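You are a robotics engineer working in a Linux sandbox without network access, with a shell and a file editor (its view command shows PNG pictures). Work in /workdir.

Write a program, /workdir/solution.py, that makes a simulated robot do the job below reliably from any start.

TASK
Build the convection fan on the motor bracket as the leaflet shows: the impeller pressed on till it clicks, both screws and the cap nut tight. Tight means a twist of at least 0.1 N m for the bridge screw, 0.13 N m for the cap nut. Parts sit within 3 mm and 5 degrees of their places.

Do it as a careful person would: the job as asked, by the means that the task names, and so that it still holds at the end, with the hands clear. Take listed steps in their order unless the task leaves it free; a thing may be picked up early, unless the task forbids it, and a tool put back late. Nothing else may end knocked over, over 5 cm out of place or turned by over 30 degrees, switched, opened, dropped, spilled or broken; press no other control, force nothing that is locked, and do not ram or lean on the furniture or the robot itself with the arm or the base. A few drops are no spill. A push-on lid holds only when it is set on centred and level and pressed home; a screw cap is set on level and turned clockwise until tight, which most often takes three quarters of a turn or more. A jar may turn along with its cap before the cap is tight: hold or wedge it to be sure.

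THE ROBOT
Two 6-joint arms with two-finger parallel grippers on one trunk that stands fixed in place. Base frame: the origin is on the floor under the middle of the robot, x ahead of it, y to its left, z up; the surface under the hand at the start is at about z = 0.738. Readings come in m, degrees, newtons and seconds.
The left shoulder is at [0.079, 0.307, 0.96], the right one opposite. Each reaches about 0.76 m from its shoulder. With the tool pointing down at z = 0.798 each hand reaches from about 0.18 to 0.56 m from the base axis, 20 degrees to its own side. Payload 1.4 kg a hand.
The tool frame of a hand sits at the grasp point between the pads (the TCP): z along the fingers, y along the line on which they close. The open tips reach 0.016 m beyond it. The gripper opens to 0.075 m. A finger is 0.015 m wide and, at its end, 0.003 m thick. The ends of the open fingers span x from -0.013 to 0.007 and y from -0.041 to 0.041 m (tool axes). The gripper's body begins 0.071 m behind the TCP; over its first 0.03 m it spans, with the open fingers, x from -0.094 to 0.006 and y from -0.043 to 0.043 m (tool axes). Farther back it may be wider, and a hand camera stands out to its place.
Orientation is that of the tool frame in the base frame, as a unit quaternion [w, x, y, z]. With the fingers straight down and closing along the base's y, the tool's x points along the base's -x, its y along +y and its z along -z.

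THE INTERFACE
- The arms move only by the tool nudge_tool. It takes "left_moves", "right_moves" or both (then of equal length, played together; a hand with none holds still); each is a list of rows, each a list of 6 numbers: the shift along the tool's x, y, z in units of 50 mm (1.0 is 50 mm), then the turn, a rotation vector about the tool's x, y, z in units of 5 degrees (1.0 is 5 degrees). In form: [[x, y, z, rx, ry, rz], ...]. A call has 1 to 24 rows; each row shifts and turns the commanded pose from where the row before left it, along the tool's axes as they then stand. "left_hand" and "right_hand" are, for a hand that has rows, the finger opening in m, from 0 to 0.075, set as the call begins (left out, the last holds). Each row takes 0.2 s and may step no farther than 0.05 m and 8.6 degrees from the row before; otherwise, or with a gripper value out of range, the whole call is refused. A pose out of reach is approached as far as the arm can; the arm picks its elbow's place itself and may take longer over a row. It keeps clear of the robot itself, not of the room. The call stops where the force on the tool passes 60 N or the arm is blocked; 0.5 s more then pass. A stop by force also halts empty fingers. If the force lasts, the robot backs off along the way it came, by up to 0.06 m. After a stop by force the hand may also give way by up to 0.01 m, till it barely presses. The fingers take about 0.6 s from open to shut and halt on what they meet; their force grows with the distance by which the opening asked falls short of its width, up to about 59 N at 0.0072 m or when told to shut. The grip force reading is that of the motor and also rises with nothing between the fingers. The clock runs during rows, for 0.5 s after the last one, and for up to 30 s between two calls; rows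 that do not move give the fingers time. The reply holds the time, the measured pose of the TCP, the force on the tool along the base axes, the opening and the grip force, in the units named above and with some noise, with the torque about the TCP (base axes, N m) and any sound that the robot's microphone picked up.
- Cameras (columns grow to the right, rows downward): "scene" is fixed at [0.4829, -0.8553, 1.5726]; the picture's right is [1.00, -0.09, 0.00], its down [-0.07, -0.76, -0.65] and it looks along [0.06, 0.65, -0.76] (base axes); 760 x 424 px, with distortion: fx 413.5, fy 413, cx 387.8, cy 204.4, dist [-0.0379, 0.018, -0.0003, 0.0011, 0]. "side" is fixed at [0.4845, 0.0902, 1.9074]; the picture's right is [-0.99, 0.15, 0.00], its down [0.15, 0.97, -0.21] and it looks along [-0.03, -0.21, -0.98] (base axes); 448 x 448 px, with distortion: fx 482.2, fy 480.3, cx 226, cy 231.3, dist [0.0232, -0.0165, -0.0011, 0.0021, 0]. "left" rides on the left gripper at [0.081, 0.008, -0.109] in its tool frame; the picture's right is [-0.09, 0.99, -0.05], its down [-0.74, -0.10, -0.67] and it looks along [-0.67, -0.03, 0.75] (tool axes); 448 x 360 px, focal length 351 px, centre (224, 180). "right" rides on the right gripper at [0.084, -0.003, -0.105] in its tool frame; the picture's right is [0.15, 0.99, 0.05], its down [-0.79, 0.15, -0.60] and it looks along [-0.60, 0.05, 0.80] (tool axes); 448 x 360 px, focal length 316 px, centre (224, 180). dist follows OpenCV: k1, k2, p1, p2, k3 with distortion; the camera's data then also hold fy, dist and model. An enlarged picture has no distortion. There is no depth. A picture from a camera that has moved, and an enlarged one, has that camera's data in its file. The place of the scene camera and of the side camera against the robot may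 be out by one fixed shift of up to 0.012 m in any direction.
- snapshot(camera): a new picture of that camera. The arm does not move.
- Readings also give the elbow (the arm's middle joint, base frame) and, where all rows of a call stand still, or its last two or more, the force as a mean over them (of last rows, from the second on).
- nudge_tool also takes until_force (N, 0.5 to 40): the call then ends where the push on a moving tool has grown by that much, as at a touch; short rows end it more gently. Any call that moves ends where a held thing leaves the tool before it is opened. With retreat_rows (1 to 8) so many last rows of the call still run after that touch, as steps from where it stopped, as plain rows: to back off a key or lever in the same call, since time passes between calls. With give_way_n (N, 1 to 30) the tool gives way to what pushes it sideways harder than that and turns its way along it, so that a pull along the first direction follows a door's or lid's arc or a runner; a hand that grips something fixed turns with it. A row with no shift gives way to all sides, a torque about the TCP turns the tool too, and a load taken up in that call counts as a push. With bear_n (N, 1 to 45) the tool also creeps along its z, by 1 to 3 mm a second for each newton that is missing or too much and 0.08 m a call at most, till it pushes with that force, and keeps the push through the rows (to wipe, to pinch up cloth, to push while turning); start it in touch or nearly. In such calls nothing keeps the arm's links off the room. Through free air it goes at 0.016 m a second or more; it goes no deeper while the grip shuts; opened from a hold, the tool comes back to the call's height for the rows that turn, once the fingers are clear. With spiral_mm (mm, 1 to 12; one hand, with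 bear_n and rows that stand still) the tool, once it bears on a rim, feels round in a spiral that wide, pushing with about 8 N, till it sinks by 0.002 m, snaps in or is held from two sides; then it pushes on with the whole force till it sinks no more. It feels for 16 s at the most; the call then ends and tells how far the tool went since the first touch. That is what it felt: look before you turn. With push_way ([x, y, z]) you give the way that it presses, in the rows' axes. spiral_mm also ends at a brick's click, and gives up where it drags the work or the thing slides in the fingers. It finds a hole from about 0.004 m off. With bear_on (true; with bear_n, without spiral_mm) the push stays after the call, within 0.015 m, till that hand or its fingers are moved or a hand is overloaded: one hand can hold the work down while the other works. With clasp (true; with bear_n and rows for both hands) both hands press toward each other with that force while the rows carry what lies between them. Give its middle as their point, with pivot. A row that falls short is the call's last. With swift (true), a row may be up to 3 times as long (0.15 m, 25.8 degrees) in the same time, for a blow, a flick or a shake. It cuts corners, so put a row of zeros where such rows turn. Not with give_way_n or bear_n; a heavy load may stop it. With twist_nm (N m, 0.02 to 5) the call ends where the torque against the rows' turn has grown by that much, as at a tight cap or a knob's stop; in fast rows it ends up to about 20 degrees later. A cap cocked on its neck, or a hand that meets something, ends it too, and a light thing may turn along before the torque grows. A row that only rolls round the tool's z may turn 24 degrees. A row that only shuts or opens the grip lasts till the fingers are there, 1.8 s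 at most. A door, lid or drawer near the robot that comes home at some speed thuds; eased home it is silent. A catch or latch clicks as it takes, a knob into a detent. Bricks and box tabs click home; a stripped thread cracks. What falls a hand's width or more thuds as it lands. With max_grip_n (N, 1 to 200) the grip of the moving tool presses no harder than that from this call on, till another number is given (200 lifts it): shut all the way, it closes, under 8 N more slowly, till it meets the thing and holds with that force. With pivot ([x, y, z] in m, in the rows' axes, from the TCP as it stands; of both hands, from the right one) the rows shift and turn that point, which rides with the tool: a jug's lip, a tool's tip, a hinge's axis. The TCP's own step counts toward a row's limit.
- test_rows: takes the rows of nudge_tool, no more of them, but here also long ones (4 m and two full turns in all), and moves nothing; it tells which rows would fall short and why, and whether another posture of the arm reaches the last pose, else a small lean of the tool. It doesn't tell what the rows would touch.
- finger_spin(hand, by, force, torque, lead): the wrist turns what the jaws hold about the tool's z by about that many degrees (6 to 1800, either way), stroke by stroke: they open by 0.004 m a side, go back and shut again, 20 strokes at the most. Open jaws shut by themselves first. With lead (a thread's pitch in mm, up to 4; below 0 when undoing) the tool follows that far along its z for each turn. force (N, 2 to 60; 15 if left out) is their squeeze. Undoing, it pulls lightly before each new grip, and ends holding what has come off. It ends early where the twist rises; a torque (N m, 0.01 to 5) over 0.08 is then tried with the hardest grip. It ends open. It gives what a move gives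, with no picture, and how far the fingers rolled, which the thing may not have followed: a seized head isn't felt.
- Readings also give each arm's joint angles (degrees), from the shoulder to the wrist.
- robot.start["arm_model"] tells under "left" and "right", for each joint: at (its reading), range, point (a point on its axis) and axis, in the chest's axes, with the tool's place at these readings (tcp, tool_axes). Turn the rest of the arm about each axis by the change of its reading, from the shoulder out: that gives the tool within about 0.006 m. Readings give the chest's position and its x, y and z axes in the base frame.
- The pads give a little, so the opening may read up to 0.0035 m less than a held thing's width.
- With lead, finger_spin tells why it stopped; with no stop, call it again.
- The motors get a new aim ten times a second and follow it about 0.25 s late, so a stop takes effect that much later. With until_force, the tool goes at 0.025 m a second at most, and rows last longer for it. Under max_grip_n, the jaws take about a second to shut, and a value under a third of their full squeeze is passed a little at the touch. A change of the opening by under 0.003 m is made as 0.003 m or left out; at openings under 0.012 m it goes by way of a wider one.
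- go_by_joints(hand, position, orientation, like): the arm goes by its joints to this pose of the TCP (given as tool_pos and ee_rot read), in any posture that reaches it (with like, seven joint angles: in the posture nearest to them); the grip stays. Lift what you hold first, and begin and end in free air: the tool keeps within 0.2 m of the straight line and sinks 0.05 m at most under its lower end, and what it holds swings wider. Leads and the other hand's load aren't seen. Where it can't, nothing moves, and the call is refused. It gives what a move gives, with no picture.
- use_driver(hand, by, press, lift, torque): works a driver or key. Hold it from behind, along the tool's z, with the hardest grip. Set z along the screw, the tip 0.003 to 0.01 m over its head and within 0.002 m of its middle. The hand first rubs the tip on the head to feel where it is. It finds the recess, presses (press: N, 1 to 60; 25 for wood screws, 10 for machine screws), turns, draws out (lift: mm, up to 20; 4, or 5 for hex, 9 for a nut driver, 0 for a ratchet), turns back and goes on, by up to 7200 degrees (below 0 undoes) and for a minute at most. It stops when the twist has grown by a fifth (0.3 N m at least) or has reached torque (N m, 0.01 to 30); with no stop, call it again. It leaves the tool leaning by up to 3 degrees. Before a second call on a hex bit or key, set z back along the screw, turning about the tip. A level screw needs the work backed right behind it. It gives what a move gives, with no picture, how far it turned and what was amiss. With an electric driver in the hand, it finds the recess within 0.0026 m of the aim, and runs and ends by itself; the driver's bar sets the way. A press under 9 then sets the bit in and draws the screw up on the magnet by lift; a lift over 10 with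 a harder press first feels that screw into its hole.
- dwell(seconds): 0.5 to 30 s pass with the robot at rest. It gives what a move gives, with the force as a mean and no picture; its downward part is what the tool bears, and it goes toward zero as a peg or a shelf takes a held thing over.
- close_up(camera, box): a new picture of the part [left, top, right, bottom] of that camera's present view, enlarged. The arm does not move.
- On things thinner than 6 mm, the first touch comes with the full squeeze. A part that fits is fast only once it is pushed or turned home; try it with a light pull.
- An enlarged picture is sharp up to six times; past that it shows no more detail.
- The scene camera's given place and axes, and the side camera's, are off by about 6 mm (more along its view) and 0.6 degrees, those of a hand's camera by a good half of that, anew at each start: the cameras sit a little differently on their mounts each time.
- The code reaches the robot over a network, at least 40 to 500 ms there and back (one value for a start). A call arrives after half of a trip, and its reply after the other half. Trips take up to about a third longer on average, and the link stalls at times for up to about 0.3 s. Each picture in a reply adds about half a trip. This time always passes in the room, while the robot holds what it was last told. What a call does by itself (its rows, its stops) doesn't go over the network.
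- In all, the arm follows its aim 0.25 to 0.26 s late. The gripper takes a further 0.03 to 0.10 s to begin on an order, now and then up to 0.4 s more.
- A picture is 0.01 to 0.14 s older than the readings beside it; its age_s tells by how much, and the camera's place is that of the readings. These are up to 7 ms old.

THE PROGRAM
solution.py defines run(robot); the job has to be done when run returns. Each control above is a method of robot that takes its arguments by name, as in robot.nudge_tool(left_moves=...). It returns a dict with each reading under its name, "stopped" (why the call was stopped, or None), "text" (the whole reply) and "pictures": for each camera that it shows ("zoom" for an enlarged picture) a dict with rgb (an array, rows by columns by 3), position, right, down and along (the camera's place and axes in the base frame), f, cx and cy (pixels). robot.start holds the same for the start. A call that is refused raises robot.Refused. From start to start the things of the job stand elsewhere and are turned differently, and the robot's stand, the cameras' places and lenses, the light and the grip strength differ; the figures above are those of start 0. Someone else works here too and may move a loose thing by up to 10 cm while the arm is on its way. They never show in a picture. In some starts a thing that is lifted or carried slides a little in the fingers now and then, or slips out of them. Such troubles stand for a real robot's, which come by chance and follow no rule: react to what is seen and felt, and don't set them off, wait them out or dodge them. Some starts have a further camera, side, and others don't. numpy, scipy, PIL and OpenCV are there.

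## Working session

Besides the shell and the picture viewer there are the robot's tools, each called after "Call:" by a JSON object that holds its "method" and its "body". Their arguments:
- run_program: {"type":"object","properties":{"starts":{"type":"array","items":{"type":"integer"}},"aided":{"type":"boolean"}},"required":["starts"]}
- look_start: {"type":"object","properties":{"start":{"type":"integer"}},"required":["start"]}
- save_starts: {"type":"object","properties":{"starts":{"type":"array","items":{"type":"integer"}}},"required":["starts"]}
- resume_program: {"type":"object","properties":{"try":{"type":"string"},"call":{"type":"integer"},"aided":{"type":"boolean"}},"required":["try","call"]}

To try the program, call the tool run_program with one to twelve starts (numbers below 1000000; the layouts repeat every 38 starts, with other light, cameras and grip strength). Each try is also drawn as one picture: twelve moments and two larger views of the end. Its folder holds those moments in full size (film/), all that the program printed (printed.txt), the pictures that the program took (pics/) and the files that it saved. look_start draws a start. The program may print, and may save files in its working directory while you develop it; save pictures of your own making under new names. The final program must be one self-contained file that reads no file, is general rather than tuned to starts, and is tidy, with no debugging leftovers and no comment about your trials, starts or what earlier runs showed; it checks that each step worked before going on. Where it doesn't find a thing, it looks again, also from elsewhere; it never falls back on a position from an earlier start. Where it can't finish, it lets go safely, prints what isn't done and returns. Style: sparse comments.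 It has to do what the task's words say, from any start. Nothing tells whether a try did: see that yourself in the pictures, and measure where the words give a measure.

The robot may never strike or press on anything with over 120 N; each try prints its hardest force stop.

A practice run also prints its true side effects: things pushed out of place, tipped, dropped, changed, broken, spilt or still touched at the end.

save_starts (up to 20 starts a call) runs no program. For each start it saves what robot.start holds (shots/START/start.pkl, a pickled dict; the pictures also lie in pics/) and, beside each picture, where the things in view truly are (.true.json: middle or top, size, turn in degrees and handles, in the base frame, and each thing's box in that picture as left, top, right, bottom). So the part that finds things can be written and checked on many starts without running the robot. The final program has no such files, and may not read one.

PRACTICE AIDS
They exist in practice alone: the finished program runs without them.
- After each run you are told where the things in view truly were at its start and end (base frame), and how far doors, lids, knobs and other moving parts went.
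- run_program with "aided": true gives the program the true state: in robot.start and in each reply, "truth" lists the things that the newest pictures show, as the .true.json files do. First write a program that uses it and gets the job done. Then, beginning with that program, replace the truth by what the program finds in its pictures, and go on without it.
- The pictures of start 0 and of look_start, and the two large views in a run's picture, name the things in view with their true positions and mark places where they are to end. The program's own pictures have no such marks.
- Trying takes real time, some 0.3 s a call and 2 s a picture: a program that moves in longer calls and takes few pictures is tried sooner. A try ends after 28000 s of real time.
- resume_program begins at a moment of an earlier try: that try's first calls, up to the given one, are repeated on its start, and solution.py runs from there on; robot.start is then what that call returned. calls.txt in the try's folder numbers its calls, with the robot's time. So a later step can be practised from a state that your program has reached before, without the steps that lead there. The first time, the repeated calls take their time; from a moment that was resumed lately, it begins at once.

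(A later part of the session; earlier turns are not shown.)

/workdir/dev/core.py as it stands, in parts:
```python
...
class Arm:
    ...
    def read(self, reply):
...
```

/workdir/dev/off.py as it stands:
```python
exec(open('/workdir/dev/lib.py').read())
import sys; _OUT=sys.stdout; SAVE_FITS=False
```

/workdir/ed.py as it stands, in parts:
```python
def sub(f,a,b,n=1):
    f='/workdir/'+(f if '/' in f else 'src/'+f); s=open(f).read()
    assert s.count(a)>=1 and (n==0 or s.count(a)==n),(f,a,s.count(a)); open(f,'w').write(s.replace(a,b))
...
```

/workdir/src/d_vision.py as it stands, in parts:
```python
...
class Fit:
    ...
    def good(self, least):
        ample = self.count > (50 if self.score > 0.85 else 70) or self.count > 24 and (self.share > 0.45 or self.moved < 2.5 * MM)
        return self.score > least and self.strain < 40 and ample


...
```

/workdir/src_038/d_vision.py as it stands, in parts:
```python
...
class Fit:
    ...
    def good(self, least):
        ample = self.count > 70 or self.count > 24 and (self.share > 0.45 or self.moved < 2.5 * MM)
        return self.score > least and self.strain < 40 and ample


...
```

```bash
cd /workdir && cp src/d_vision.py /tmp/d_vision_depth.py && cp src_038/d_vision.py src/d_vision.py && python3 - <<'E'
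exec(open('/workdir/ed.py').read())
sub('src/d_vision.py', "ample = self.count > 70 or", "ample = self.count > (50 if self.score > 0.85 else 70) or")
E
cat src/j_skills.py
```

```text
# ---------------------------------------------------------------- handling

# For threaded parts: their height when tight, and the height of the fingertips that turn them.
THREADS = {'screw': (51.8 * MM, 64.6 * MM), 'nut': (116 * MM, 119 * MM)}
TURN = 2 * np.pi
SHUT, ROLLS = 3 * MM, np.array([-90, 0, 90]) * DEG


class Lost(Trouble):
    """A thing is not where it was thought to be."""

    def __init__(self, thing):
        super().__init__(f'the {thing.kind} is not where it should be')
        self.thing = thing


class Seat:
    """Where a part belongs on the bracket, and the rim of the other part at which it is threaded on."""

    def __init__(self, kind, x, z, guide, rim, top):
        self.kind, self.guide, self.part, self.done, self.rounds, self.turned = kind, guide, None, False, 0, 0.0
        self.place, self.rim, self.top = np.array([x, 0, z]) * MM, np.array([x, 0, rim]) * MM, top * MM

    def target(self, site):
        turns = {'stator': TURNS[:1], 'bridge': TURNS[::12]}.get(self.kind, TURNS)
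        return Target([site @ yawed(turn, self.place) for turn in turns], self.top + 0.015 - self.place[2],
                      {'screw': 60, 'rotor': 32, 'nut': 12, 'impeller': 10}.get(self.kind, 25) * DEG,
                      {'screw': 3, 'nut': 0, 'impeller': 0, 'bridge': 0}.get(self.kind, 12) * MM)


def leaflet():
    on_shaft = ('rotor', 118.7, 126.7)
    return [*(Seat('long spacer', x, 7, 'bracket', 58, 58) for x in (-26, 26)),
            Seat('rotor', 0, 8, 'bracket', 18, 50), Seat('stator', 0, 23, 'bracket', 58, 126.7),
            *(Seat('short spacer', x, 43, 'bracket', 58, 58) for x in (-26, 26)),
            Seat('bush', 0, 43, *on_shaft), Seat('bridge', 0, 55, *on_shaft),
            *(Seat('screw', x, 57.5, 'bridge', 9, 64) for x in (-26, 26)),
            Seat('disc', 0, 73, *on_shaft), Seat('collar', 0, 85, *on_shaft), Seat('impeller', 0, 97, *on_shaft),
            Seat('washer', 0, 112, *on_shaft), Seat('nut', 0, 121, *on_shaft)]


def poke(arm, point, askew, tilt, roll):
    """The tool's pose with its shut fingertips resting on a point."""
    T = pose(point, hand_axes(bearing(point - arm.base) + askew, tilt) @ rot(UP * roll)) @ pose(-TIP)
    return pose(UP * (point[2] - tips(T, SHUT))) @ T


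class Hands(Bench):
    """Takes things, carries them and sets them down."""

    def travel(self, arm, T, opening=None):
        if not arm.partner.busy:
            self.park(arm.partner)
        arm.parked = False
        self.move(arm, T, opening)

    def move(self, arm, T, opening=None):
        """Goes to T by a free way. The fingers are set at once, or on arrival if they have no room here."""
        space, goal = Space(self, arm), np.clip(arm.joints(T), LOWEST + DEG, HIGHEST - DEG)
        if opening and min(space.hand_room(arm.pose(), width) for width in np.linspace(arm.width, opening, 7)) > 8 * MM:
            arm.follow(space.route(goal, max(arm.width, opening)), opening)
        else:
            arm.follow(space.route(goal, arm.width))
            if opening:
                arm.grip(opening)

    def park(self, arm):
        if not arm.parked:
            self.move(arm, pose(arm.base + [0.2, -0.22 * arm.mirror, 0.04], hand_axes(-0.8 * arm.mirror, 10 * DEG)))
            arm.parked = True

    def withdraw(self, arm, least=0.03, margin=0.0):
        """Rises straight up until nothing stands between the fingers or in the held part, nor within a margin of them."""
        low = arm.held.points() if arm.held else apply(arm.pose(), [TIP])
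        points = Space(self, arm).points
        near = cKDTree(low[:, :2]).query(points[:, :2])[0] < (5 * MM if arm.held else arm.width / 2) + margin
        height = max(least, points[near, 2].max(initial=0) + 0.015 - low[:, 2].min())
        goal = arm.pose()[2, 3] + min(height, 0.13)
        for tolerance in (MM, 7 * MM, 7 * MM):
            if goal - arm.pose()[2, 3] > tolerance:
                arm.rise(goal - arm.pose()[2, 3], (5 if arm.held else 8) * MM)
        arm.busy = False

    def look(self, arm, thing, doubt=None, turn=0):
        """Measures a thing, and its neighbours, with the arm's camera."""
        margin = 0 if doubt is None else 2.4 * doubt[0, 0] ** 0.5
        view = self.zoom(arm.side, thing.place(thing.middle), thing.size + 0.008 + margin)
        found = self.measure(view, thing, doubt, 0.33 if thing.kind == 'screw' else 0.45, turn)
        if found:
            self.measure_others(view, thing.place(), thing.size + 0.02, thing)
        return found

    def peer(self, point):
        """Brings a free hand's camera close over a point, from a side that it has not looked from yet. Gives that arm."""
        options, arms = [], [arm for arm in self.arms if not (arm.held or arm.partner.held or arm.busy)]
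        for arm, tilt, roll, lean, distance in itertools.product(
                arms, (-0.3, 0, 0.25, 0.5, 0.75), (-1.6, -0.8, 0, 0.8, 1.6), (-0.45, 0, 0.45), (0.13, 0.2)):
            axes = hand_axes(bearing(point - arm.base), tilt, lean) @ rot(UP * roll)
            T = pose(point, axes) @ pose([0.4 * (distance - 0.05), 0, -distance])
            eye = apply(T, arm.mount[:3, 3])
            cost = (0.3 * awkwardness(arm.joints(T)) + 2 * angle_between(eye - point, UP) ** 2 + 5 * distance + 0.5 * arm.parked
                    + sum(3 * np.exp(-(norm(eye - other) / 0.08) ** 2) for other in self.eyes[-4:]))
            options.append((cost, arm, T, eye))
        spaces = {arm: Space(self, arm) for arm in arms}
        free = (option for option in sorted(options, key=lambda option: option[0])
                if option[0] < np.inf and spaces[option[1]].room(option[1].joints(option[2]), 0.075) > 0.02)
        for _, arm, T, eye in itertools.islice(free, 4):
            self.eyes.append(eye)
            with suppress(Blocked):
                self.travel(arm, T, 0.075)
                return arm
        return None

    def vantages(self, arm, point):
        """Arms to look at a point with: the given one where it stands, then from two more places."""
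        return filter(None, itertools.chain([arm], map(self.peer, [point] * 2)))

    def examine(self, arm, thing):
        """Makes sure of a loose thing that may have shifted a little."""
        doubt = thing.doubt(deviations(6, 0, 0, 6), pivot=thing.middle)
        if not any(self.look(eye, thing, doubt, np.pi) for eye in self.vantages(arm, thing.place(thing.middle))):
            raise Lost(thing)

    def measure_others(self, view, point, radius, done, guide=None, arm=None):
        """Measures what stands round a point, and gives what was seen. A guide is sought farther afield."""
        near = [thing for thing in self.things if thing is not done and norm(thing.points() - point, axis=1).min() < radius]
        return [thing for thing in sorted(near, key=lambda thing: -thing.size) if self.measure(
            view, thing, thing.doubt(deviations(0.8, 0.3, 0.2, 1.5)) if thing is guide else None, 0.5, astray=arm)]

    def pick(self, hold):
        arm, thing = hold.arm, hold.thing

        def aim(distance):
            return pose(hold.back * distance) @ thing.pose() @ hold.grip
        say('PICK', thing.kind, thing.place() / MM, arm.side, 'tilt', hold.tilt / DEG, 'room', hold.room / MM, 'cost', hold.cost, hold.style, 'q', arm.joints(hold.tool) / DEG)
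        space, wide = Space(self, arm), min(hold.width + 0.026, 0.075)
        distance = max((0.045, 0.065, 0.09, 0.12), key=lambda d: (
            slack(arm.joints(aim(d))) > 0, min(space.hand_room(aim(d), wide), 0.012) + 6 * MM * hold.in_sight(d)))
        hidden = not hold.in_sight(distance)
        if hidden:
            self.examine(None, thing)
        self.travel(arm, aim(distance), wide)
        seen = self.look(arm, thing, thing.doubt(deviations(6, 0, 0, 6), pivot=thing.middle), np.pi)
        if not (seen or hidden):
            self.failed.append(hold.tool)
            raise Lost(thing)
        planned, hold = hold, Hold(Space(self, arm, [thing]), thing, thing.pose(), hold.style, bearing(aim(0)[:3, 1]), hold.tilt)
        if hold.check() > planned.cost + 1.5 or norm(untwist(inv(planned.tool) @ hold.tool) / deviations(12, 12, 12, 12)) > 1:
            raise Trouble(f'the {thing.kind} has moved')
        if space.hand_room(aim(distance), hold.opening) > 6 * MM:
            distance = min(distance, np.ptp(thing.points()[:, 2]) + 6 * MM)
        self.failed.append(hold.tool)
        arm.relax()
        arm.go(aim(distance), opening=hold.opening)
        if not self.look(arm, thing, thing.doubt(deviations(1.5 if seen else 3, 0.5, 0, 1))) and hold.in_sight(distance):
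            raise Trouble(f'the {thing.kind} cannot be made out between the fingers')
        if hold.room < 5 * MM:
            arm.trim(PAD, apply(aim(distance), PAD), max(0.25 * hold.room, 0.5 * MM), tries=4)
        start = arm.pose()
        arm.follow(arm.line(start, pose(apply(aim(0), PAD) - apply(start, PAD)) @ start, 4 * MM))
        arm.trim(PAD, apply(aim(0), PAD), 1.2 * MM, tries=3)
        say('pick miss', (arm.pose() - aim(0))[:3] @ [*PAD, 1] / MM)
        arm.grip(0, 4)
        say('width', arm.width / MM, arm.reply[arm.side + '_grasp_force'], tr(thing.kind))
        if not -4 * MM < arm.width - hold.width < 3 * MM:
            arm.grip(hold.opening)
            raise Trouble(f'the grip on the {thing.kind} missed')
        self.failed.clear()
        self.attach(hold)
        self.withdraw(arm)

    def attach(self, hold):
        """The jaws have centred and squared the thing."""
        arm, thing = hold.arm, hold.thing
        T = inv(arm.pose()) @ thing.pose()
        spot, across = apply(T, hold.spot), np.array([0, 1.0, 0])
        axis, axes = hold.style.axis, T[:3, :3] @ rot(UP * hold.style.turn)
        width = across - axes[:, 2] * axes[1, 2] if axis is None else axes[:, axis] * np.sign(axes[1, axis])
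        squared = np.eye(3) if hold.blind else swing(width, across)
        thing.fix(arm, arm.pose() @ pose(spot * [1, 0, 1], squared) @ pose(-spot) @ T)
        thing.loosen(thing.doubt(np.array([1 * MM, 0.4 * MM, 0.8 * MM, 0.5 * DEG, DEG, 0.5 * DEG]), arm.pose()[:3, :3], hold.spot))
        arm.held, arm.hold = thing, hold
        arm.drag.carry(thing.weight)

    def check_held(self, arm, view):
        thing, errors = arm.held, np.array([3 * MM, 0.2 * MM, 3 * MM, 0.3 * DEG, 6 * DEG, 0.3 * DEG])
        before, slip = thing.local(), thing.doubt(errors, arm.pose()[:3, :3], arm.hold.spot)
        if thing.kind in ('disc', 'impeller', 'bracket'):
            slip += thing.doubt(deviations(0, 0, 0, 4), pivot=arm.hold.spot)
        thing.loosen(slip / 2500)
        least, turn = 0.33 if thing.kind in ('screw', 'bracket') else 0.4, np.pi * (thing.kind == 'impeller')
        if not arm.holding() or not any(self.measure(view, thing, slip * k, least, turn) for k in (1, 6)):
            raise Lost(thing)
        if angle_between(before[:3, 2], thing.local()[:3, 2]) > 6 * DEG or norm((before - thing.local())[:3, 3]) > 6 * MM:
            raise Trouble(f'the {thing.kind} has slid in the fingers')

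    def release(self, arm):
        thing = arm.held
        thing.weight = max(arm.drag.x[arm.drag.weight][0], 0)
        arm.drag.carry(0)
        arm.send(arm.rows_to(arm.command(arm.q, push=1)) + [STILL])
        space, floor = Space(self, arm), tips(arm.pose(), arm.width) + 2 * MM
        thing.fix(self.top, thing.pose())
        arm.held, wide = None, min(arm.hold.width + 0.022, 0.075)
        arm.grip(arm.hold.width + RELEASE)
        if thing.kind != 'bracket' and min(space.hand_room(arm.pose(), wide - less, floor) for less in (0, 8 * MM)) > 5 * MM:
            arm.grip(wide, 0)
        self.withdraw(arm)

    def set_down(self, arm, T):
        thing = arm.held

        def over(height):
            return pose(UP * height) @ T @ inv(thing.local())
        say('SET DOWN', thing.kind, T[:3, 3] / MM, T[2, 2], 'q', arm.joints(over(0)) / DEG)
        self.travel(arm, over(0.025))
        if not arm.hold.blind:
            self.check_held(arm, self.zoom(arm.side, thing.place(thing.middle), thing.size + 0.012))
        arm.relax()
        gap = max(0, self.level() - tips(over(0), arm.width))
        arm.go(over(gap + 6 * MM), 5 * MM)
        for depth in (2 * MM, 5 * MM, 8 * MM):
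            arm.go(over(gap - depth), 2 * MM, free=False)
            say('lower', (thing.place() - T[:3, 3]) / MM, arm.reply[arm.side + '_contact_force'], tr(thing.kind))
            if thing.place()[2] - T[2, 3] > gap - depth + 2 * MM:
                break
        self.release(arm)
        thing.fix(self.top, pose((thing.place() - T[:3, 3]) * [1, 1, 0]) @ T)
        thing.loosen(thing.doubt(deviations(2, 0.1, 0.1, 3), pivot=thing.middle))
        self.examine(arm, thing)

    def draw(self, thing):
        """Slides a part that no hand can take toward a handier place, with fingertips on top of it. Tells if it could."""
        spaces, points = {arm: Space(self, arm, [thing]) for arm in self.arms}, thing.points()
        others = cKDTree(Space(self, self.arms[0], [thing] + [rest for rest in self.things if (
            rest.kind, thing.kind) == ('rest', 'washer')]).points[:, :2])
        rise = points[norm((points - thing.place(thing.middle))[:, :2], axis=1) < 0.012, 2].max() - thing.place(thing.middle)[2]

        def at(arm, tilt, roll, shift=0.0):
            return pose(shift + np.zeros(3)) @ poke(arm, thing.place(thing.middle) + UP * rise, 0, tilt, roll)

        def room(shift):
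            return min(others.query((points + shift)[:, :2])[0].min(), self.inland(thing.place(thing.middle) + shift))

        def cost(way):
            arm, tilt, roll, shift = way
            return (40 * abs(norm((thing.place() + shift - arm.base)[:2]) - 0.38) + 30 * max(0.04 - room(shift), 0) + tilt ** 2
                    + sum(spaces[arm].cost(at(arm, tilt, roll, end), 0, 8 * MM) for end in (0, shift, UP * 0.03)))
        shifts = [rot(UP * turn)[0] * 0.035 for turn in TURNS[::2]]
        shifts = [shift for shift in shifts if min(room(shift * k / 4) for k in (1, 2, 3, 4)) >= min(room(0 * shift), 4 * MM)]
        best = min(itertools.product(self.arms, np.arange(-32, 65, 8) * DEG, ROLLS, shifts), key=cost, default=None)
        if best is None or cost(best) == np.inf or rise > 0.02:
            return False
        arm, way, shift = best[0], best[:3], best[3]
        say('DRAW', thing.kind, arm.side, np.array(way[1:]) / DEG, shift / MM, cost(best), tr(thing.kind))
        self.travel(arm, at(*way, UP * 0.03), SHUT)
        if not self.look(arm, thing, thing.doubt(deviations(6, 0, 0, 6), pivot=thing.middle), np.pi):
            self.examine(None, thing)
            self.travel(arm, at(*way, UP * 0.03), SHUT)
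        arm.relax()
        arm.go(at(*way, UP * 4 * MM), 5 * MM)
        arm.trim(TIP, apply(at(*way, UP * 4 * MM), TIP), MM, tries=3)
        arm.go(at(*way, -UP * MM), 2 * MM, free=False)
        say('draw', (apply(arm.pose(), TIP) - thing.place()) / MM, arm.reply[arm.side + '_contact_force'], tr(thing.kind))
< truncated lines 266-349 >
...set = rot(UP * 2.4 * attempt)[0] * 0.45 * MM * np.sqrt(attempt)
            self.centre(arm, rim() + offset, over, 0.3 * MM if seat.guide == 'bracket' else 0.5 * MM)
            way = 4.5 * MM - depth()
            arm.follow([arm.q + down * way * share for share in (0.25, 0.5, 0.75, 1)], free=False)
            say('peck', thing.kind, attempt, (thing.place() - rim()) / MM, arm.reply[arm.side + '_contact_force'], rel(thing))
            if depth() < 2.2 * MM:
                if norm((thing.place() - rim())[:2]) > 4.5 * MM:
                    break
                self.wiggle(arm, arm.pose(), 5 * MM)
                say('wiggled', (thing.place() - rim()) / MM, rel(thing))
            if depth() > 2.2 * MM:
                return
        raise Trouble(f'the {thing.kind} does not go on')

    def slide(self, arm, seat, over, short):
        """Lowers a threaded part to its seat, or `short` of it, and works it past snags. Gives the height left."""
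        thing, snags = arm.held, 0
        near = (2 if thing.kind in (*KEYED, *THREADS, 'rotor') else 5) * MM

        def home():
            return self.mounted['bracket'].place(seat.place)

        def height():
            return (thing.place() - home())[2]
        while snags < 5 and height() > short + 1.2 * MM:
            wanted = max(height() - (0.016 if height() + seat.place[2] > 0.09 else 0.01), short or -3 * MM)
            arm.follow(arm.line(over(home(), height()), over(home(), wanted), 4 * MM), free=False)
            stuck = height()
            if stuck > max(wanted + 3 * MM, near):
                say('stuck', wanted / MM, (thing.place() - home()) / MM, arm.reply[arm.side + '_contact_force'], rel(thing))
                arm.follow([arm.joints(over(home(), stuck + 1.5 * MM))], free=False)
                if thing.kind == 'bridge' and stuck < 6 * MM:
                    self.inspect(arm, None, home())
                    self.centre(arm, home() + UP * stuck, over, 0.8 * MM)
                self.wiggle(arm, over(home(), stuck), 9 * MM)
                snags += 1
            elif wanted <= short:
                break
        say('slid', short / MM, (thing.place() - home()) / MM, arm.reply[arm.side + '_contact_force'], rel(thing))
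        return height()

    def press(self, arm, seat, over):
        """Pushes the held part on, harder and harder, till it clicks."""
        home, arm.heard = self.mounted['bracket'].place(seat.place), ''
        for push in range(8, 63, 6):
            arm.send(arm.rows_to(arm.command(arm.joints(over(home, (arm.held.place() - home)[2])), push=push)) + [STILL])
            say('press', push, (arm.held.place() - home) / MM, arm.reply[arm.side + '_contact_force'], rel(arm.held))
            if 'click' in arm.heard or 'snap' in arm.heard:
                return True
        return False

    def mount(self, arm, seat, goal, short):
        thing, bracket = arm.held, self.mounted['bracket']
        goal = inv(bracket.pose()) @ goal

        def over(point, height):
            return pose(point + UP * height, (bracket.pose() @ goal)[:3, :3]) @ inv(thing.local())
        say('MOUNT', thing.kind, arm.side, 'short', short / MM, 'q', arm.joints(over(bracket.place(seat.place), 0)) / DEG)
        self.thread(arm, seat, over)
        left = self.slide(arm, seat, over, short)
        if left > min(short + 2.5 * MM, 4.5 * MM) if thing.kind in THREADS else left > seat.top - seat.place[2] - 4 * MM:
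            raise Trouble(f'the {thing.kind} does not go in far enough')
        clicked = thing.kind != 'impeller' or self.press(arm, seat, over)
        self.release(arm)
        self.assume(thing, seat.place, 0 if thing.kind in KEYED else yaw_of(goal), 2)
        if seat.guide == 'rotor' or thing.kind == 'stator':
            self.mounted['rotor'].loosen(self.mounted['rotor'].doubt(deviations(0.05, 0, 0.5, 0)))
        seen = self.seated(arm, thing, seat.place[2] + (3 * MM if clicked else MM), 10)
        say('seated', seen, thing.local()[:3, 3] / MM, thing.local()[:2, 2] / DEG, rel(thing))
        if not seen:
            raise Trouble(f'the {thing.kind} is not home')
        self.assume(thing, seat.place, 0 if thing.kind in KEYED else yaw_of(thing.local()), 0.7)
        self.mounted[thing.kind], seat.part = thing, thing

    def assume(self, thing, place, yaw, height_error):
        bracket = self.mounted['bracket']
        thing.fix(bracket, bracket.pose() @ yawed(yaw, place))
        across, tilt = (0.2, 1.5) if thing.kind == 'rotor' else (0.5, 0.5)
        thing.loosen(thing.doubt(deviations(across, height_error, tilt, 0.7)))

    def seated(self, arm, thing, limit, height_error):
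        """Whether a part on the fan is seen to lie no higher than the limit."""
        doubt, high = thing.doubt(deviations(0.3, height_error, 1, 2)), 0
        for eye in self.vantages(arm, thing.place(thing.middle)):
            self.review(eye.side)
            if self.look(eye, thing, doubt, np.pi * (thing.kind in ('disc', 'impeller'))):
                high += 1
                if thing.local()[2, 3] < limit or high > 1:
                    break
        if not high:
            say('unseen', rel(thing))
            raise Lost(thing)
        return thing.local()[2, 3] < limit

    def review(self, camera, shift=3):
        """Measures the whole fan anew, in case it has shifted on the bench by some millimetres."""
        bracket = self.mounted['bracket']
        view = self.zoom(camera, bracket.place(UP * 0.04), 0.074 + 2 * shift * MM)
        seen = self.measure(view, bracket, bracket.doubt(deviations(shift, 0, 0, 3)), 0.5, 2 * (shift - 3) * DEG)
        for impeller in [thing for thing in self.things if thing.kind == 'impeller' and thing.parent is bracket and not seen]:
            bracket.loosen(bracket.doubt(deviations(shift / 2, 0, 0, 1)))  # the impeller hides the rest
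            seen = self.measure(view, impeller, impeller.doubt(deviations(0.3, 0.5, 0.3, 4)), 0.5, np.pi)
        self.measure_others(view, bracket.place(), 0.13, bracket)
        return seen

    def sector(self, arm, space, tool, axis, width):
        """The longest run of clockwise turns about a vertical axis through which the hand can take this pose."""
        def free(turn):
            T = yawed(turn, axis) @ pose(-axis) @ tool
            q = arm.joints(T)
            return slack(q) > 2 * DEG and min(space.hand_room(T, width, apply(T, TIP)[2] + 4 * MM), space.link_room(q)) > 3 * MM
        turns = arm.joints(tool)[5] - np.arange(-112, 113, 8) * DEG
        return max((list(run) for good, run in itertools.groupby(turns, free) if good), key=len, default=[])

    def regrip(self, arm, route, opening):
        """Opens the fingers and turns back. Gives the twist that the joints' friction shows in the reading."""
        arm.grip(opening, 1)
        arm.follow([q for q in route[:0:-1] if q[5] < arm.q[5]] + route[:1], rest=0, free=False)
        return -arm.torque

    def stroke(self, arm, seat, route, **stop):
        """Grips and turns along the route. Tells whether it got to the end."""
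        start = arm.q[5]
        ended = arm.follow([arm.q] + route, 0, 0, False, **stop)
        seat.turned += arm.q[5] - start
        say('stroke', ended, round((arm.q[5] - start) / DEG), round(seat.turned / TURN, 2), apply(inv(self.mounted['bracket'].pose()) @ arm.pose(), TIP) / MM, round(arm.width / MM, 1), arm.torque, rel(seat.part), tr('rotor')[:1] and tr('rotor')[0][1], tr('bracket'))
        if arm.width < (GRIPS[seat.kind][0].width - 5) * MM:
            raise Trouble('the fingers find nothing to turn')
        return ended

    def drive_screw(self, arm, seat, route, opening):
        """Turns until the twist has been ample for some strokes; in the end the fingers slip on the head."""
        idle, work, lift, last = [0.04] * 4, 0, 0, max(7.2 * TURN, seat.turned + 1.5 * TURN)
        for count in range(80):
            if count % 4 == 0:
                arm.relax()
            idle.append(self.regrip(arm, route(lift), opening))
            before = seat.turned
            if self.stroke(arm, seat, route(lift)):
                excess = min(arm.torque - np.mean(idle), 0.19) - 0.06
                work = max(work + (seat.turned - before) * excess, 0) * (seat.turned > 4.3 * TURN)
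                lift -= 0.5 * (apply(inv(self.mounted['bracket'].pose()) @ arm.pose(), TIP)[2] - THREADS['screw'][1])
                lift = np.clip(lift, -2 * MM, 2 * MM)
            if work > 0.33 or seat.turned > last:
                break
        return work > 0.08

    def drive_nut(self, arm, seat, route, opening):
        """Turns until the twist stops the hand, and then tries in small steps whether the nut stands an ample twist."""
        last, idle, firm = max(8 * TURN, seat.turned + 1.5 * TURN), [0.04] * 4, 0
        for count in range(50):
            if count % 4 == 0:
                arm.relax()
            idle.append(self.regrip(arm, route(0), opening))
            if not self.stroke(arm, seat, route(0), twist_nm=0.14):
                stops = route(0)
                stops = stops[max(len(stops) // 2 - 3, 0):][:7]
                self.regrip(arm, stops, opening)
                self.stroke(arm, seat, stops[:1])
                torques = []
                for q in [q for pair in zip(stops, stops[1:]) for q in np.linspace(*pair, 3)[1:]]:
                    arm.follow([q], free=False)
                    torques.append(arm.torque - np.mean(idle))
                    say('prove', torques[-1], rel(seat.part), tr('rotor')[:1] and tr('rotor')[0][1], tr('impeller'))
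                    if torques[-1] > 0.21:
                        return True
                firm += np.mean(torques[-4:]) > 0.12
            if firm > 1 or seat.turned > last:
                break
        return firm > 0

    def tighten(self, seat, helper):
        """Turns a screw or the nut tight with the fingers, stroke by stroke, while the other hand holds against it."""
        thing, bracket, (tight, level) = seat.part, self.mounted['bracket'], THREADS[seat.kind]
        opening = (GRIPS[thing.kind][0].width + 9) * MM

        def at(turn, lift=0.0):
            return pose(bracket.place([seat.place[0], 0, level + lift]), hand_axes(turn)) @ pose(-TIP)
        if seat.kind == 'nut':
            self.wedge(helper)
        turns, arm = max(((self.sector(arm, Space(self, arm, (thing,)), at(0), thing.place(), opening), arm)
                          for arm in self.arms if not arm.busy), key=lambda pair: len(pair[0]) - 2 * (pair[1] is helper))
        if len(turns) < 4:
            raise Trouble(f'there is no room to turn the {thing.kind}')
        if seat.kind == 'screw':
            with suppress(Blocked):
                self.steady(arm.partner, [arm.surface(arm.joints(at(turn))) for turn in np.linspace(turns[0], turns[-1], 4)])
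        say('TIGHTEN', arm.side, turns[0] / DEG, turns[-1] / DEG)
        middle = turns[len(turns) // 2]
        self.travel(arm, at(middle, 0.027), opening)
        self.review(arm.side)
        if not self.look(arm, thing, thing.doubt(deviations(0.3, 3, 1, 0))) and seat.rounds:
            self.seated(None, thing, np.inf, 3)
            self.travel(arm, at(middle, 0.027), opening)
        seat.rounds += 1
        arm.go(at(middle), 4 * MM)
        drive = self.drive_nut if seat.kind == 'nut' else self.drive_screw
        felt = drive(arm, seat, lambda lift: [arm.joints(at(turn, lift)) for turn in turns], opening)
        arm.grip(opening, 1)
        arm.rise(0.027, 5 * MM)
        self.assume(thing, [seat.place[0], 0, tight], 0, 1.5)
        self.mounted['bridge'].loosen(self.mounted['bridge'].doubt(deviations(0.5, 0.3, 0.3, 1)))
        down = self.seated(arm, thing, tight + 2.5 * MM, 4)
        say('tight', down, felt, thing.local()[:3, 3] / MM, rel(thing))
        if not (down and felt or seat.rounds > 1 and (down or felt)):
            raise Trouble(f'the {thing.kind} is not tight yet')
        if not felt:
            print(f'The {thing.kind} is down, but the fingers slip on it before the full twist is felt.')
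        if arm.partner.busy:
            self.park(arm)
            self.withdraw(arm.partner, 0.05)

    def steady(self, arm, swept):
        """Holds the bracket down by its plate, clear of the points that the other arm will sweep."""
        bracket, space = self.mounted['bracket'], Space(self, arm, extra=swept)

        def at(spot, askew, tilt, roll, lift=0.0):
            return poke(arm, bracket.place([*spot, 7 * MM + lift]), askew, tilt, roll)

        def cost(way):
            return (way[2] - 40 * DEG) ** 2 + sum(space.cost(at(*way, h), self.level() + 9 * MM, 0.016) for h in (0, 0.022, 0.05))
        spots = [(x, y) for x in (-0.06, 0, 0.06) for y in (-0.044, 0.044)]
        way = min(itertools.product(spots, (-0.4, 0, 0.4), np.arange(20, 61, 10) * DEG, ROLLS), key=cost)
        say('STEADY', arm.side, way[0], np.array(way[1:]) / DEG, cost(way), arm.joints(at(*way)) / DEG)
        if cost(way) == np.inf:
            raise Blocked('the plate is out of reach')
        self.travel(arm, at(*way, 0.05), SHUT)
        self.review(arm.side)
        arm.relax()
        arm.go(at(*way), 5 * MM, free=False)
        arm.send([row for push in (2, 4, 6, 8) for row in arm.rows_to(arm.command(arm.joints(at(*way)), push=push))])
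        say('steady', apply(inv(bracket.pose()) @ arm.pose(), TIP) / MM, arm.reply[arm.side + '_contact_force'], tr('bracket'))
        arm.busy = True

    def wedge(self, arm):
        """Puts shut fingertips between two vanes of the impeller, so that the rotor cannot turn along."""
        impeller = self.mounted['impeller']
        space, toward = Space(self, arm, (impeller,)), bearing(arm.base - impeller.place())

        def at(gap, tilt, roll, lift=0.0):
            gap += wrap(yaw_of(impeller.pose()) + np.pi / 8 - gap, np.pi / 4)
            axes = hand_axes(np.pi + (gap + toward) / 2, tilt) @ rot(UP * roll)
            return pose(impeller.place() + rot(UP * gap) @ [0.049, 0, 0.01 + lift], axes) @ pose(-TIP)

        def cost(way):
            return 2 * (way[0] - toward) ** 2 + 9 * (way[1] - 65 * DEG) ** 2 + (way[2] > 0) + sum(
                awkwardness(q) + tightness(space.room(q, 0), 0.02) for q in (arm.joints(at(*way, h)) for h in (0, 0.05)))
        first = toward + wrap(yaw_of(impeller.pose()) + np.pi / 8 - toward, np.pi / 4)
        way = min(itertools.product(first + np.arange(-1, 2) * np.pi / 4, np.array([48, 55, 65, 75]) * DEG,
                                    np.array([-90, 90]) * DEG), key=cost)
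        say('WEDGE', np.array(way) / DEG, toward / DEG, cost(way))
        self.travel(arm, at(*way, 0.05), SHUT)
        arm.relax()
        for lift in (0.022, 0):
            if not any(self.look(arm, impeller, impeller.doubt(deviations(off, off, 0.3, 4)), np.pi) for off in (0.5, 3)):
                raise Trouble('the impeller cannot be made out')
            arm.go(at(*way, lift), 5 * MM)
        arm.busy = True
```

```bash
cd /workdir && cat dev/replay.py dev/debug.py; cat /tmp/r1.py; cat ed.py
```

```text
exec(open('/workdir/dev/off.py').read())
import json,glob,os,re
os.makedirs('/tmp/rp',exist_ok=True); os.chdir('/tmp/rp'); KEEP=False
class End(Exception): pass
def picture(run,n,_c={}):
    if run not in _c:
        F=sorted((f for f in glob.glob(f'/workdir/runs/{run}/pics/*.png') if '/000_' not in f),key=lambda f:int(os.path.basename(f).split('_')[0]))
        N=[int(l.split()[0]) for l in open(f'/workdir/runs/{run}/calls.txt') if 'close_up' in l or 'snapshot' in l]
        assert len(F)==len(N),(len(F),len(N)); _c[run]=dict(zip(N,F))
    f=_c[run][n]
    return f.split('_')[-1][:-4],dict(json.load(open(f[:-3]+'json')),rgb=cv2.imread(f)[...,::-1].copy())
class Replay:
    Refused=RuntimeError
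    def __init__(s,run,last=1e9):
        s.run=run; s.last=last; s.C={c[0]:c for c in _pk.load(open(f'/workdir/runs/{run}/log.pkl','rb'))[0]}
    def __getattr__(s,name):
        if name.startswith('__'): raise AttributeError
        def call(**kw):
            _N[0]+=1; n,nm,k,r=s.C[_N[0]]
            pic=name in('snapshot','close_up')
            if n>s.last or pic!=(nm in('snapshot','close_up')): raise End(n)
            if 'truth' in r: TRUTH['now']=r['truth']
            if pic: p=picture(s.run,n)[1]; r=dict(r,pictures={'zoom':p,kw['camera']:p})
            return r
        return call
def before(run,n): return max(k for k in (int(re.search(r'state(\d+)',f)[1]) for f in glob.glob(f'/workdir/runs/{run}/state*.pkl')) if k<=n)

# ======== development harness ========
import pickle as _pk, time as _time, traceback as _tb
np.set_printoptions(suppress=True, precision=2, linewidth=200)
_OUT = None; _N = [0]; _PICS = []; _CALLS = []; TRUTH = {}; _FITS = []; SAVE_FITS = True; KEEP = True
NAMES = {'motor bracket': 'bracket', 'motor rotor': 'rotor', 'motor stator': 'stator', 'thrust bush': 'bush', 'bearing bridge': 'bridge', 'cooling disc': 'disc', 'shaft collar': 'collar', 'fiber washer': 'washer', 'bridge screw': 'screw', 'fan impeller': 'impeller', 'cap nut': 'nut', 'long spacer': 'long spacer', 'short spacer': 'short spacer'}
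def say(*a):
    print(f'#{_N[0]}', *a, file=_OUT, flush=True)
_STD = ('tool_pos', 'ee_rot', 'contact_force', 'mean force', 'wrist_torque', 'grip_width', 'grasp_force', 'joint angles', 'elbow', 'chest', 'joints allow', 'times; it', 'taken', 'stops so far')
class Spy:
    def __init__(s, robot): s.r = robot; s.start = robot.start; s.Refused = robot.Refused
    def __getattr__(s, name):
        f = getattr(s.r, name)
        def call(**kw):
            _N[0] += 1
            r = f(**kw)
            ex = [l for l in r['text'].split('\n') if not l.startswith('t:') and not any(k in l.split(':')[0] for k in _STD)]
            if ex or r['stopped']: say('  REPLY', name, r['stopped'], ex)
            if 'truth' in r: TRUTH['now'] = r['truth']
            _CALLS.append((_N[0], name, kw, {k: v for k, v in r.items() if k != 'pictures'}))
            return r
        return call
def draw(view, items, sc=1, im=None):
    if im is None: im = cv2.resize(np.ascontiguousarray(view.rgb[..., ::-1]), None, fx=sc, fy=sc, interpolation=cv2.INTER_CUBIC)
    for shapes, T, col, hid in items:
        P = outline(shapes, T, 4 * T[2, 3] / view.f)[0]; P = apply(T, P)
        if hid: P = P[~hid(P)]
        for x, y in view.pixels(P).clip(-9, 3000): cv2.circle(im, (int(round((x + .5) * sc - .5)), int(round((y + .5) * sc - .5))), sc // 2, col, -1)
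    return im
_shoot = Bench.shoot
def shoot(self, camera, box=None):
    v = _shoot(self, camera, box); v.n = _N[0]; v.cam = camera
    if KEEP: _PICS.append(dict(n=v.n, cam=camera, png=cv2.imencode('.jpg', v.rgb, [1, 97])[1], f=v.f, cx=v.centre[0] + .5, cy=v.centre[1] + .5, C=v.frame.pose(), level=self.level(), arms=[(a.q.copy(), a.width, a.pose(), a.mount, a.camera.local(), a.play.copy(), a.held and a.held.kind) for a in self.arms], truth=TRUTH.get('now'), things=[(t.kind, t.pose()) for t in self.things]))
    return v
Bench.shoot = shoot
_match = match
def match(view, shapes, guesses, hidden):
    fit = _match(view, shapes, guesses, hidden); expected = guesses[len(guesses) // 2][0]
    name = next((n for n, s in DRAWINGS.items() if s is shapes or shapes[0] in s), 'other')
    if hasattr(view, 'n') and SAVE_FITS:
        C = view.frame.pose()
        if fit:
            say(f'   fit {view.cam} {name} score {fit.score:.2f} n {fit.count} share {fit.share:.2f} strain {fit.strain:.1f} d', C[:3, :3] @ (fit.T[:3, 3] - expected[:3, 3]) / MM, (C @ expected)[:3, :3] @ untwist(inv(expected) @ fit.T)[3:] / DEG)
            _FITS.append(dict(n=view.n, name=name, T=fit.T, info=fit.info, pull=fit.pull, score=fit.score, strain=fit.strain))
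        else: say(f'   fit {view.cam} {name} none')
        view.im = draw(view, [(shapes, fit.T, (0, 0, 255) if fit.good(.45) else (255, 0, 255), hidden)] if fit else [(shapes, expected, (255, 255, 0), hidden)], im=getattr(view, 'im', None)); view.k = getattr(view, 'k', 0) + 1
        if fit: cv2.putText(view.im, f'{name} {fit.score:.2f} {fit.strain:.0f}', (3, 15 + 13 * view.k), 0, .4, (0, 255, 255), 1)
        cv2.imwrite(f'f{view.n:04d}.jpg', view.im, [1, 90])
    return fit
def true_pose(t, level):
    k = NAMES[t['name']]; c = np.array(t['centre']); T = yawed(t['yaw'] * DEG, [c[0], c[1], level + (0.012 if k == 'washer' else 0)])
    if k == 'stator': T = T @ pose([-0.016, 0, 0])
    if k == 'screw': T = T @ yawed(np.pi / 2) @ pose([-.0078, 0, 0]) @ LYING['screw']
    return T
def run(robot):
    global _OUT
    _OUT = open('log.txt', 'w'); t0 = _time.time()
    if 'truth' in robot.start: TRUTH['now'] = robot.start['truth']
    try: main(Spy(robot))
    except Exception: say(_tb.format_exc()); print('EXC', _tb.format_exc()[-300:])
    finally:
        say('real', _time.time() - t0, 'cpu', _time.process_time(), 'MB', __import__('resource').getrusage(0).ru_maxrss // 1024)
        _pk.dump((_CALLS, _FITS), open('log.pkl', 'wb'))
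        for k in range(0, len(_PICS), 60): _pk.dump(_PICS[k:k + 60], open(f'pics{k // 60}.pkl', 'wb'))

def from_truth(B, robot):
    TR = [t for t in robot.start['truth'] if t['name'] in NAMES]
    level = np.mean([t['centre'][2] - t['size'][2] / 2 for t in TR if NAMES[t['name']] not in ('washer', 'screw')])
    B.top.T = pose(UP * level); B.belief.fade(B.top.own, .1, 0)
    for t in TR: B.add(NAMES[t['name']], true_pose(t, level), deviations(1.5, 0, 0, 1 if NAMES[t['name']] != 'screw' else 3))
    edge = min(t['centre'][0] for t in TR) - .03
    B.edge = edge
    B.mounted['bracket'] = next(t for t in B.things if t.kind == 'bracket')
def calibrate(B):
    for A in B.arms: A.relax()
    for A in B.arms:
        br = min((t for t in B.things if t.kind in ('bracket', 'stator')), key=lambda t: norm(t.place() - A.base) + .1 * (t.kind == 'stator'))
        P = br.place() + UP * .01; far = max(0, norm((P - A.base)[:2]) - .42) * 150
        for w, (h, yaw, tilt) in zip((.075, .04, .075), [(.18, 0, 10), (.13, -30, 30), (.16, 60, 10)]):
            for extra in range(0, 40, 5):
                Rr = hand_axes(bearing(P - A.base), (tilt + extra) * DEG) @ rot(UP * yaw * DEG); T = pose(P - Rr @ np.array([-.5 * (h - .05), 0, h]), Rr)
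                if slack(A.joints(T)) > 0 and Space(B, A).room(A.joints(T), w) > .02:
                    B.travel(A, T, w); v = B.shoot(A.side); B.measure_fingers(A, v); B.measure(v, br); break

class _P(_pk.Pickler):
    def persistent_id(s, o):
        if isinstance(o, Spy): return 'robot'
        if isinstance(o, type) and globals().get(o.__name__) is o and o.__module__ == Spy.__module__: return 'c:' + o.__name__
        if isinstance(o, Space): return 'none'
        if isinstance(o, np.ndarray):
            for k, v in SKINS.items():
                if v is o: return 's:' + k
        if isinstance(o, list):
            for k, v in DRAWINGS.items():
                if v is o: return 'd:' + k
def save_state(obj):
    with open(f'state{_N[0]}.pkl', 'wb') as f: _P(f).dump(obj)
    say('CHECKPOINT')
Hold.blind, Hold.tries = False, 0
def load_state(run, n, robot):
    class U(_pk.Unpickler):
        def persistent_load(s, p): return robot if p == 'robot' else None if p == 'none' else SKINS[p[2:]] if p[0] == 's' else globals()[p[2:]] if p[0] == 'c' else DRAWINGS[p[2:]]
    _N[0] = n
    return U(open(f'/workdir/runs/{run}/state{n}.pkl', 'rb')).load()
def DBG(*a): pass
def tr(kind):
    return [(np.round(np.array(t['centre']) * 1000).astype(int).tolist(), t.get('yaw', 0), t.get('tilt', 0)) for t in TRUTH.get('now', []) if NAMES.get(t['name']) == kind]
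CZ = {'rotor': 59.4, 'long spacer': 8, 'stator': 14.5, 'short spacer': 6, 'bush': 5.25, 'bridge': 4.5, 'screw': 8.2, 'disc': 6, 'collar': 6, 'impeller': 9, 'washer': 2, 'nut': 8}
def rel(thing):
    "true place of the thing's origin in the bracket's frame (if upright), its yaw and tilt"
    b = tr('bracket'); t = tr(thing.kind)
    if b: TRUTH['b'] = b
    b = TRUTH.get('b')
    if not b or not t: return 'T?'
    c, yaw, tilt = min(t, key=lambda e: norm(np.array(e[0]) * MM - thing.place(thing.middle)))
    p = rot(-UP * b[0][1] * DEG) @ (np.array(c) - b[0][0]) + [-16 * (thing.kind == 'stator'), 0, 29 - CZ.get(thing.kind, 29)]
    return f'T({p[0]:.0f},{p[1]:.0f},{p[2]:.0f} y{yaw:.0f} t{tilt})'
LIMIT = 1e9
def CHECKPOINT(B, pending):
    if _time.time() - _T0 > LIMIT: raise SystemError('time limit')
    if not pending and _N[0] > TRUTH.get('saved', -9) + 3: save_state(B); TRUTH['saved'] = _N[0]
_T0 = _time.time()

def audit(B, robot):
    for cam in B.fixed:
        T = robot.snapshot(camera=cam).get('truth', [])
        b = next((t for t in T if t['name'] == 'motor bracket'), None)
        if b: say('AUDIT', '; '.join(f"{NAMES[t['name']][:7]} {','.join('%.0f' % v for v in rot(-UP * b['yaw'] * DEG) @ (np.array(t['centre']) - b['centre']) / MM + [-16 * ('stator' in t['name']), 0, 29 - CZ[NAMES[t['name']]]])} t{t.get('tilt')}" for t in T if t['name'] in NAMES and t is not b)); break
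_scan = Finder.scan
def scan(self, *a):
    if _time.time() - _T0 > LIMIT: raise SystemError('time limit')
    return _scan(self, *a)
Finder.scan = scan
exec(open('/workdir/dev/replay.py').read()); SAVE_FITS=True
for s,n,last in [(19,699,702),(19,898,901),(14,545,548),(11,688,691),(16,612,615),(17,631,634),(1,728,730),(10,598,601)]:
    run=f'038_start{s}'; B=load_state(run,n,Replay(run,last)); print('==',s)
    try: B.fill(next(x for x in B.seats if not x.done))
    except End: pass
    os.rename(f'f{last:04d}.jpg',f's{s}_{last}.jpg')
def sub(f,a,b,n=1):
    f='/workdir/'+(f if '/' in f else 'src/'+f); s=open(f).read()
    assert s.count(a)>=1 and (n==0 or s.count(a)==n),(f,a,s.count(a)); open(f,'w').write(s.replace(a,b))
def cut(f,a,b,new):
    f='/workdir/'+(f if '/' in f else 'src/'+f); s=open(f).read(); i=s.index(a); j=s.index(b,i) if b else len(s); open(f,'w').write(s[:i]+new+s[j:])
```

```bash
cd /workdir && sed -n 264,352p src/j_skills.py; cat dev/off.py; ls runs/038_start16/state* runs/038_start6/state* | tr '\n' ' '
```

```text
        arm.go(at(*way, -UP * MM), 2 * MM, free=False)
        say('draw', (apply(arm.pose(), TIP) - thing.place()) / MM, arm.reply[arm.side + '_contact_force'], tr(thing.kind))
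        arm.go(at(*way, shift), 3 * MM, free=False, push=2 + thing.weight)
        say('drawn', (apply(arm.pose(), TIP) - thing.place()) / MM, arm.reply[arm.side + '_contact_force'], tr(thing.kind))
        thing.fix(self.top, pose(shift) @ thing.pose())
        thing.loosen(thing.doubt(deviations(6, 0.3, 0.1, 3), pivot=thing.middle))
        self.withdraw(arm)
        self.examine(arm, thing)
        return True


class Fitter(Hands):
    """Threads parts on to the fan, presses them home and turns them tight."""

    def __init__(self, robot):
        super().__init__(robot)
        self.mounted = {}

    def inspect(self, arm, guide, rim, cameras=()):
        """Measures the held part and what stands round the rim that it is to meet. Tells whether any of that was seen."""
        thing = arm.held
        middle = thing.place(thing.middle * [1, 1, min(1, 0.02 / thing.middle[2])])
        centre, radius = (middle + rim) / 2, norm(middle - rim) / 2 + min(thing.size, 0.06) + 4 * MM
        view = self.zoom(arm.side, centre, radius)
        self.check_held(arm, view)
        seen = self.measure_others(view, rim, radius + 0.03, thing, guide, arm)
        for camera in cameras:
            view = self.zoom(camera, centre, radius)
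            self.measure(view, thing, least=0.55)
            seen += self.measure_others(view, rim, radius + 0.03, thing)
        return bool(seen)

    def wiggle(self, arm, T, size):
        """Leans lightly downward and shakes the held part to and fro about the tool pose T."""
        q, rows = arm.joints(T), []
        down, keyed = arm.downward(PAD)[0], arm.held.kind in KEYED
        for k, (a, b) in enumerate([(1, 0), (0, 1), (1, 1), (1, -1)]):
            for side in (1, -1):
                way = np.array([0, 1, 0, a * side, b * side, keyed * side * (-1) ** (k // 2)])
                shift = way * [0, 0, 0, size / 0.24, size / 0.2, size / 0.3] + down * (2 + k) * MM
                rows += arm.rows_to(arm.command(q + shift, way)) + [STILL]
        arm.send(rows + arm.rows_to(arm.command(q)))

    def touch(self, arm, guide, spot, over):
        """Learns the held part's height by setting it down on a spot of the guide."""
        thing = arm.held

        def height():
            return (thing.place() - guide.place(spot))[2:]
        arm.go(over(guide.place(spot), 5 * MM), 5 * MM)
        for depth in np.arange(2, 15, 3) * MM:
            arm.go(over(guide.place(spot), -depth), 2 * MM, free=False)
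            say('touch', (thing.place() - guide.place(spot)) / MM, arm.reply[arm.side + '_contact_force'])
            if arm.reply[arm.side + '_contact_force'][2] > 2.2 or height() > 5.5 * MM - depth:
                self.belief.fade(arm.wobble[:3], 1, np.eye(3) * (height() / 2) ** 2)
                self.belief.learn(height, thing.slots() + guide.slots(), np.eye(1) / (0.3 * MM) ** 2)
                return arm.rise(4 * MM, 2 * MM)
        raise Trouble(f'the {guide.kind} is not felt under the {thing.kind}')

    def centre(self, arm, point, over, tolerance):
        yaw = bearing(over(point, 0)[:3, 1]) if arm.held.kind in KEYED else None
        arm.trim(arm.held.local()[:3, 3], point, tolerance, yaw, False)

    def thread(self, arm, seat, over):
        """Brings the held part over the seat's rim, and feels it on."""
        thing, guide, space = arm.held, self.mounted[seat.guide], Space(self, arm)

        def rim():
            return guide.place(seat.rim)

        def depth():
            return (rim() - thing.place())[2]
        heights = self.mounted['bracket'].place()[2] + seat.top - rim()[2] + np.array([0.015, 0.04, 0.06, 0.08])
        self.travel(arm, max((over(rim(), height) for height in heights), key=lambda T: (
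            slack(arm.joints(T)) > 0, min(space.hand_room(T, arm.width), 9 * MM))))
        if not (self.inspect(arm, guide, rim()) or self.inspect(arm, guide, rim(), self.fixed) or arm.hold.tries > 1):
            raise Trouble('the fan is not in sight')
        arm.relax()
        if thing.kind == 'screw':
            self.touch(arm, guide, seat.rim * [1.27, 1, 1], over)
        for attempt in range(6):
            down, way = arm.downward(thing.local()[:3, 3])
            arm.follow(arm.line(over(rim(), -depth()), over(rim() - way * 4 * MM, 0), 4 * MM))
            if attempt % 2 == 0:
                self.inspect(arm, guide, rim(), self.fixed if attempt == 2 else ())
            offset = rot(UP * 2.4 * attempt)[0] * 0.45 * MM * np.sqrt(attempt)
            self.centre(arm, rim() + offset, over, 0.3 * MM if seat.guide == 'bracket' else 0.5 * MM)
            way = 4.5 * MM - depth()
            arm.follow([arm.q + down * way * share for share in (0.25, 0.5, 0.75, 1)], free=False)
exec(open('/workdir/dev/lib.py').read())
import sys; _OUT=sys.stdout; SAVE_FITS=False
runs/038_start16/state117.pkl runs/038_start16/state135.pkl runs/038_start16/state155.pkl runs/038_start16/state168.pkl runs/038_start16/state193.pkl runs/038_start16/state211.pkl runs/038_start16/state222.pkl runs/038_start16/state264.pkl runs/038_start16/state277.pkl runs/038_start16/state296.pkl runs/038_start16/state307.pkl runs/038_start16/state332.pkl runs/038_start16/state341.pkl runs/038_start16/state372.pkl runs/038_start16/state381.pkl runs/038_start16/state411.pkl runs/038_start16/state423.pkl runs/038_start16/state443.pkl runs/038_start16/state453.pkl runs/038_start16/state472.pkl runs/038_start16/state483.pkl runs/038_start16/state506.pkl runs/038_start16/state602.pkl runs/038_start16/state612.pkl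 runs/038_start16/state677.pkl runs/038_start16/state770.pkl runs/038_start16/state778.pkl runs/038_start16/state797.pkl runs/038_start6/state127.pkl runs/038_start6/state147.pkl runs/038_start6/state165.pkl runs/038_start6/state179.pkl runs/038_start6/state221.pkl runs/038_start6/state229.pkl runs/038_start6/state254.pkl runs/038_start6/state264.pkl runs/038_start6/state277.pkl runs/038_start6/state288.pkl runs/038_start6/state309.pkl runs/038_start6/state323.pkl runs/038_start6/state347.pkl runs/038_start6/state357.pkl runs/038_start6/state378.pkl runs/038_start6/state388.pkl runs/038_start6/state411.pkl runs/038_start6/state421.pkl runs/038_start6/state445.pkl runs/038_start6/state484.pkl runs/038_start6/state492.pkl runs/038_start6/state519.pkl runs/038_start6/state658.pkl 
```

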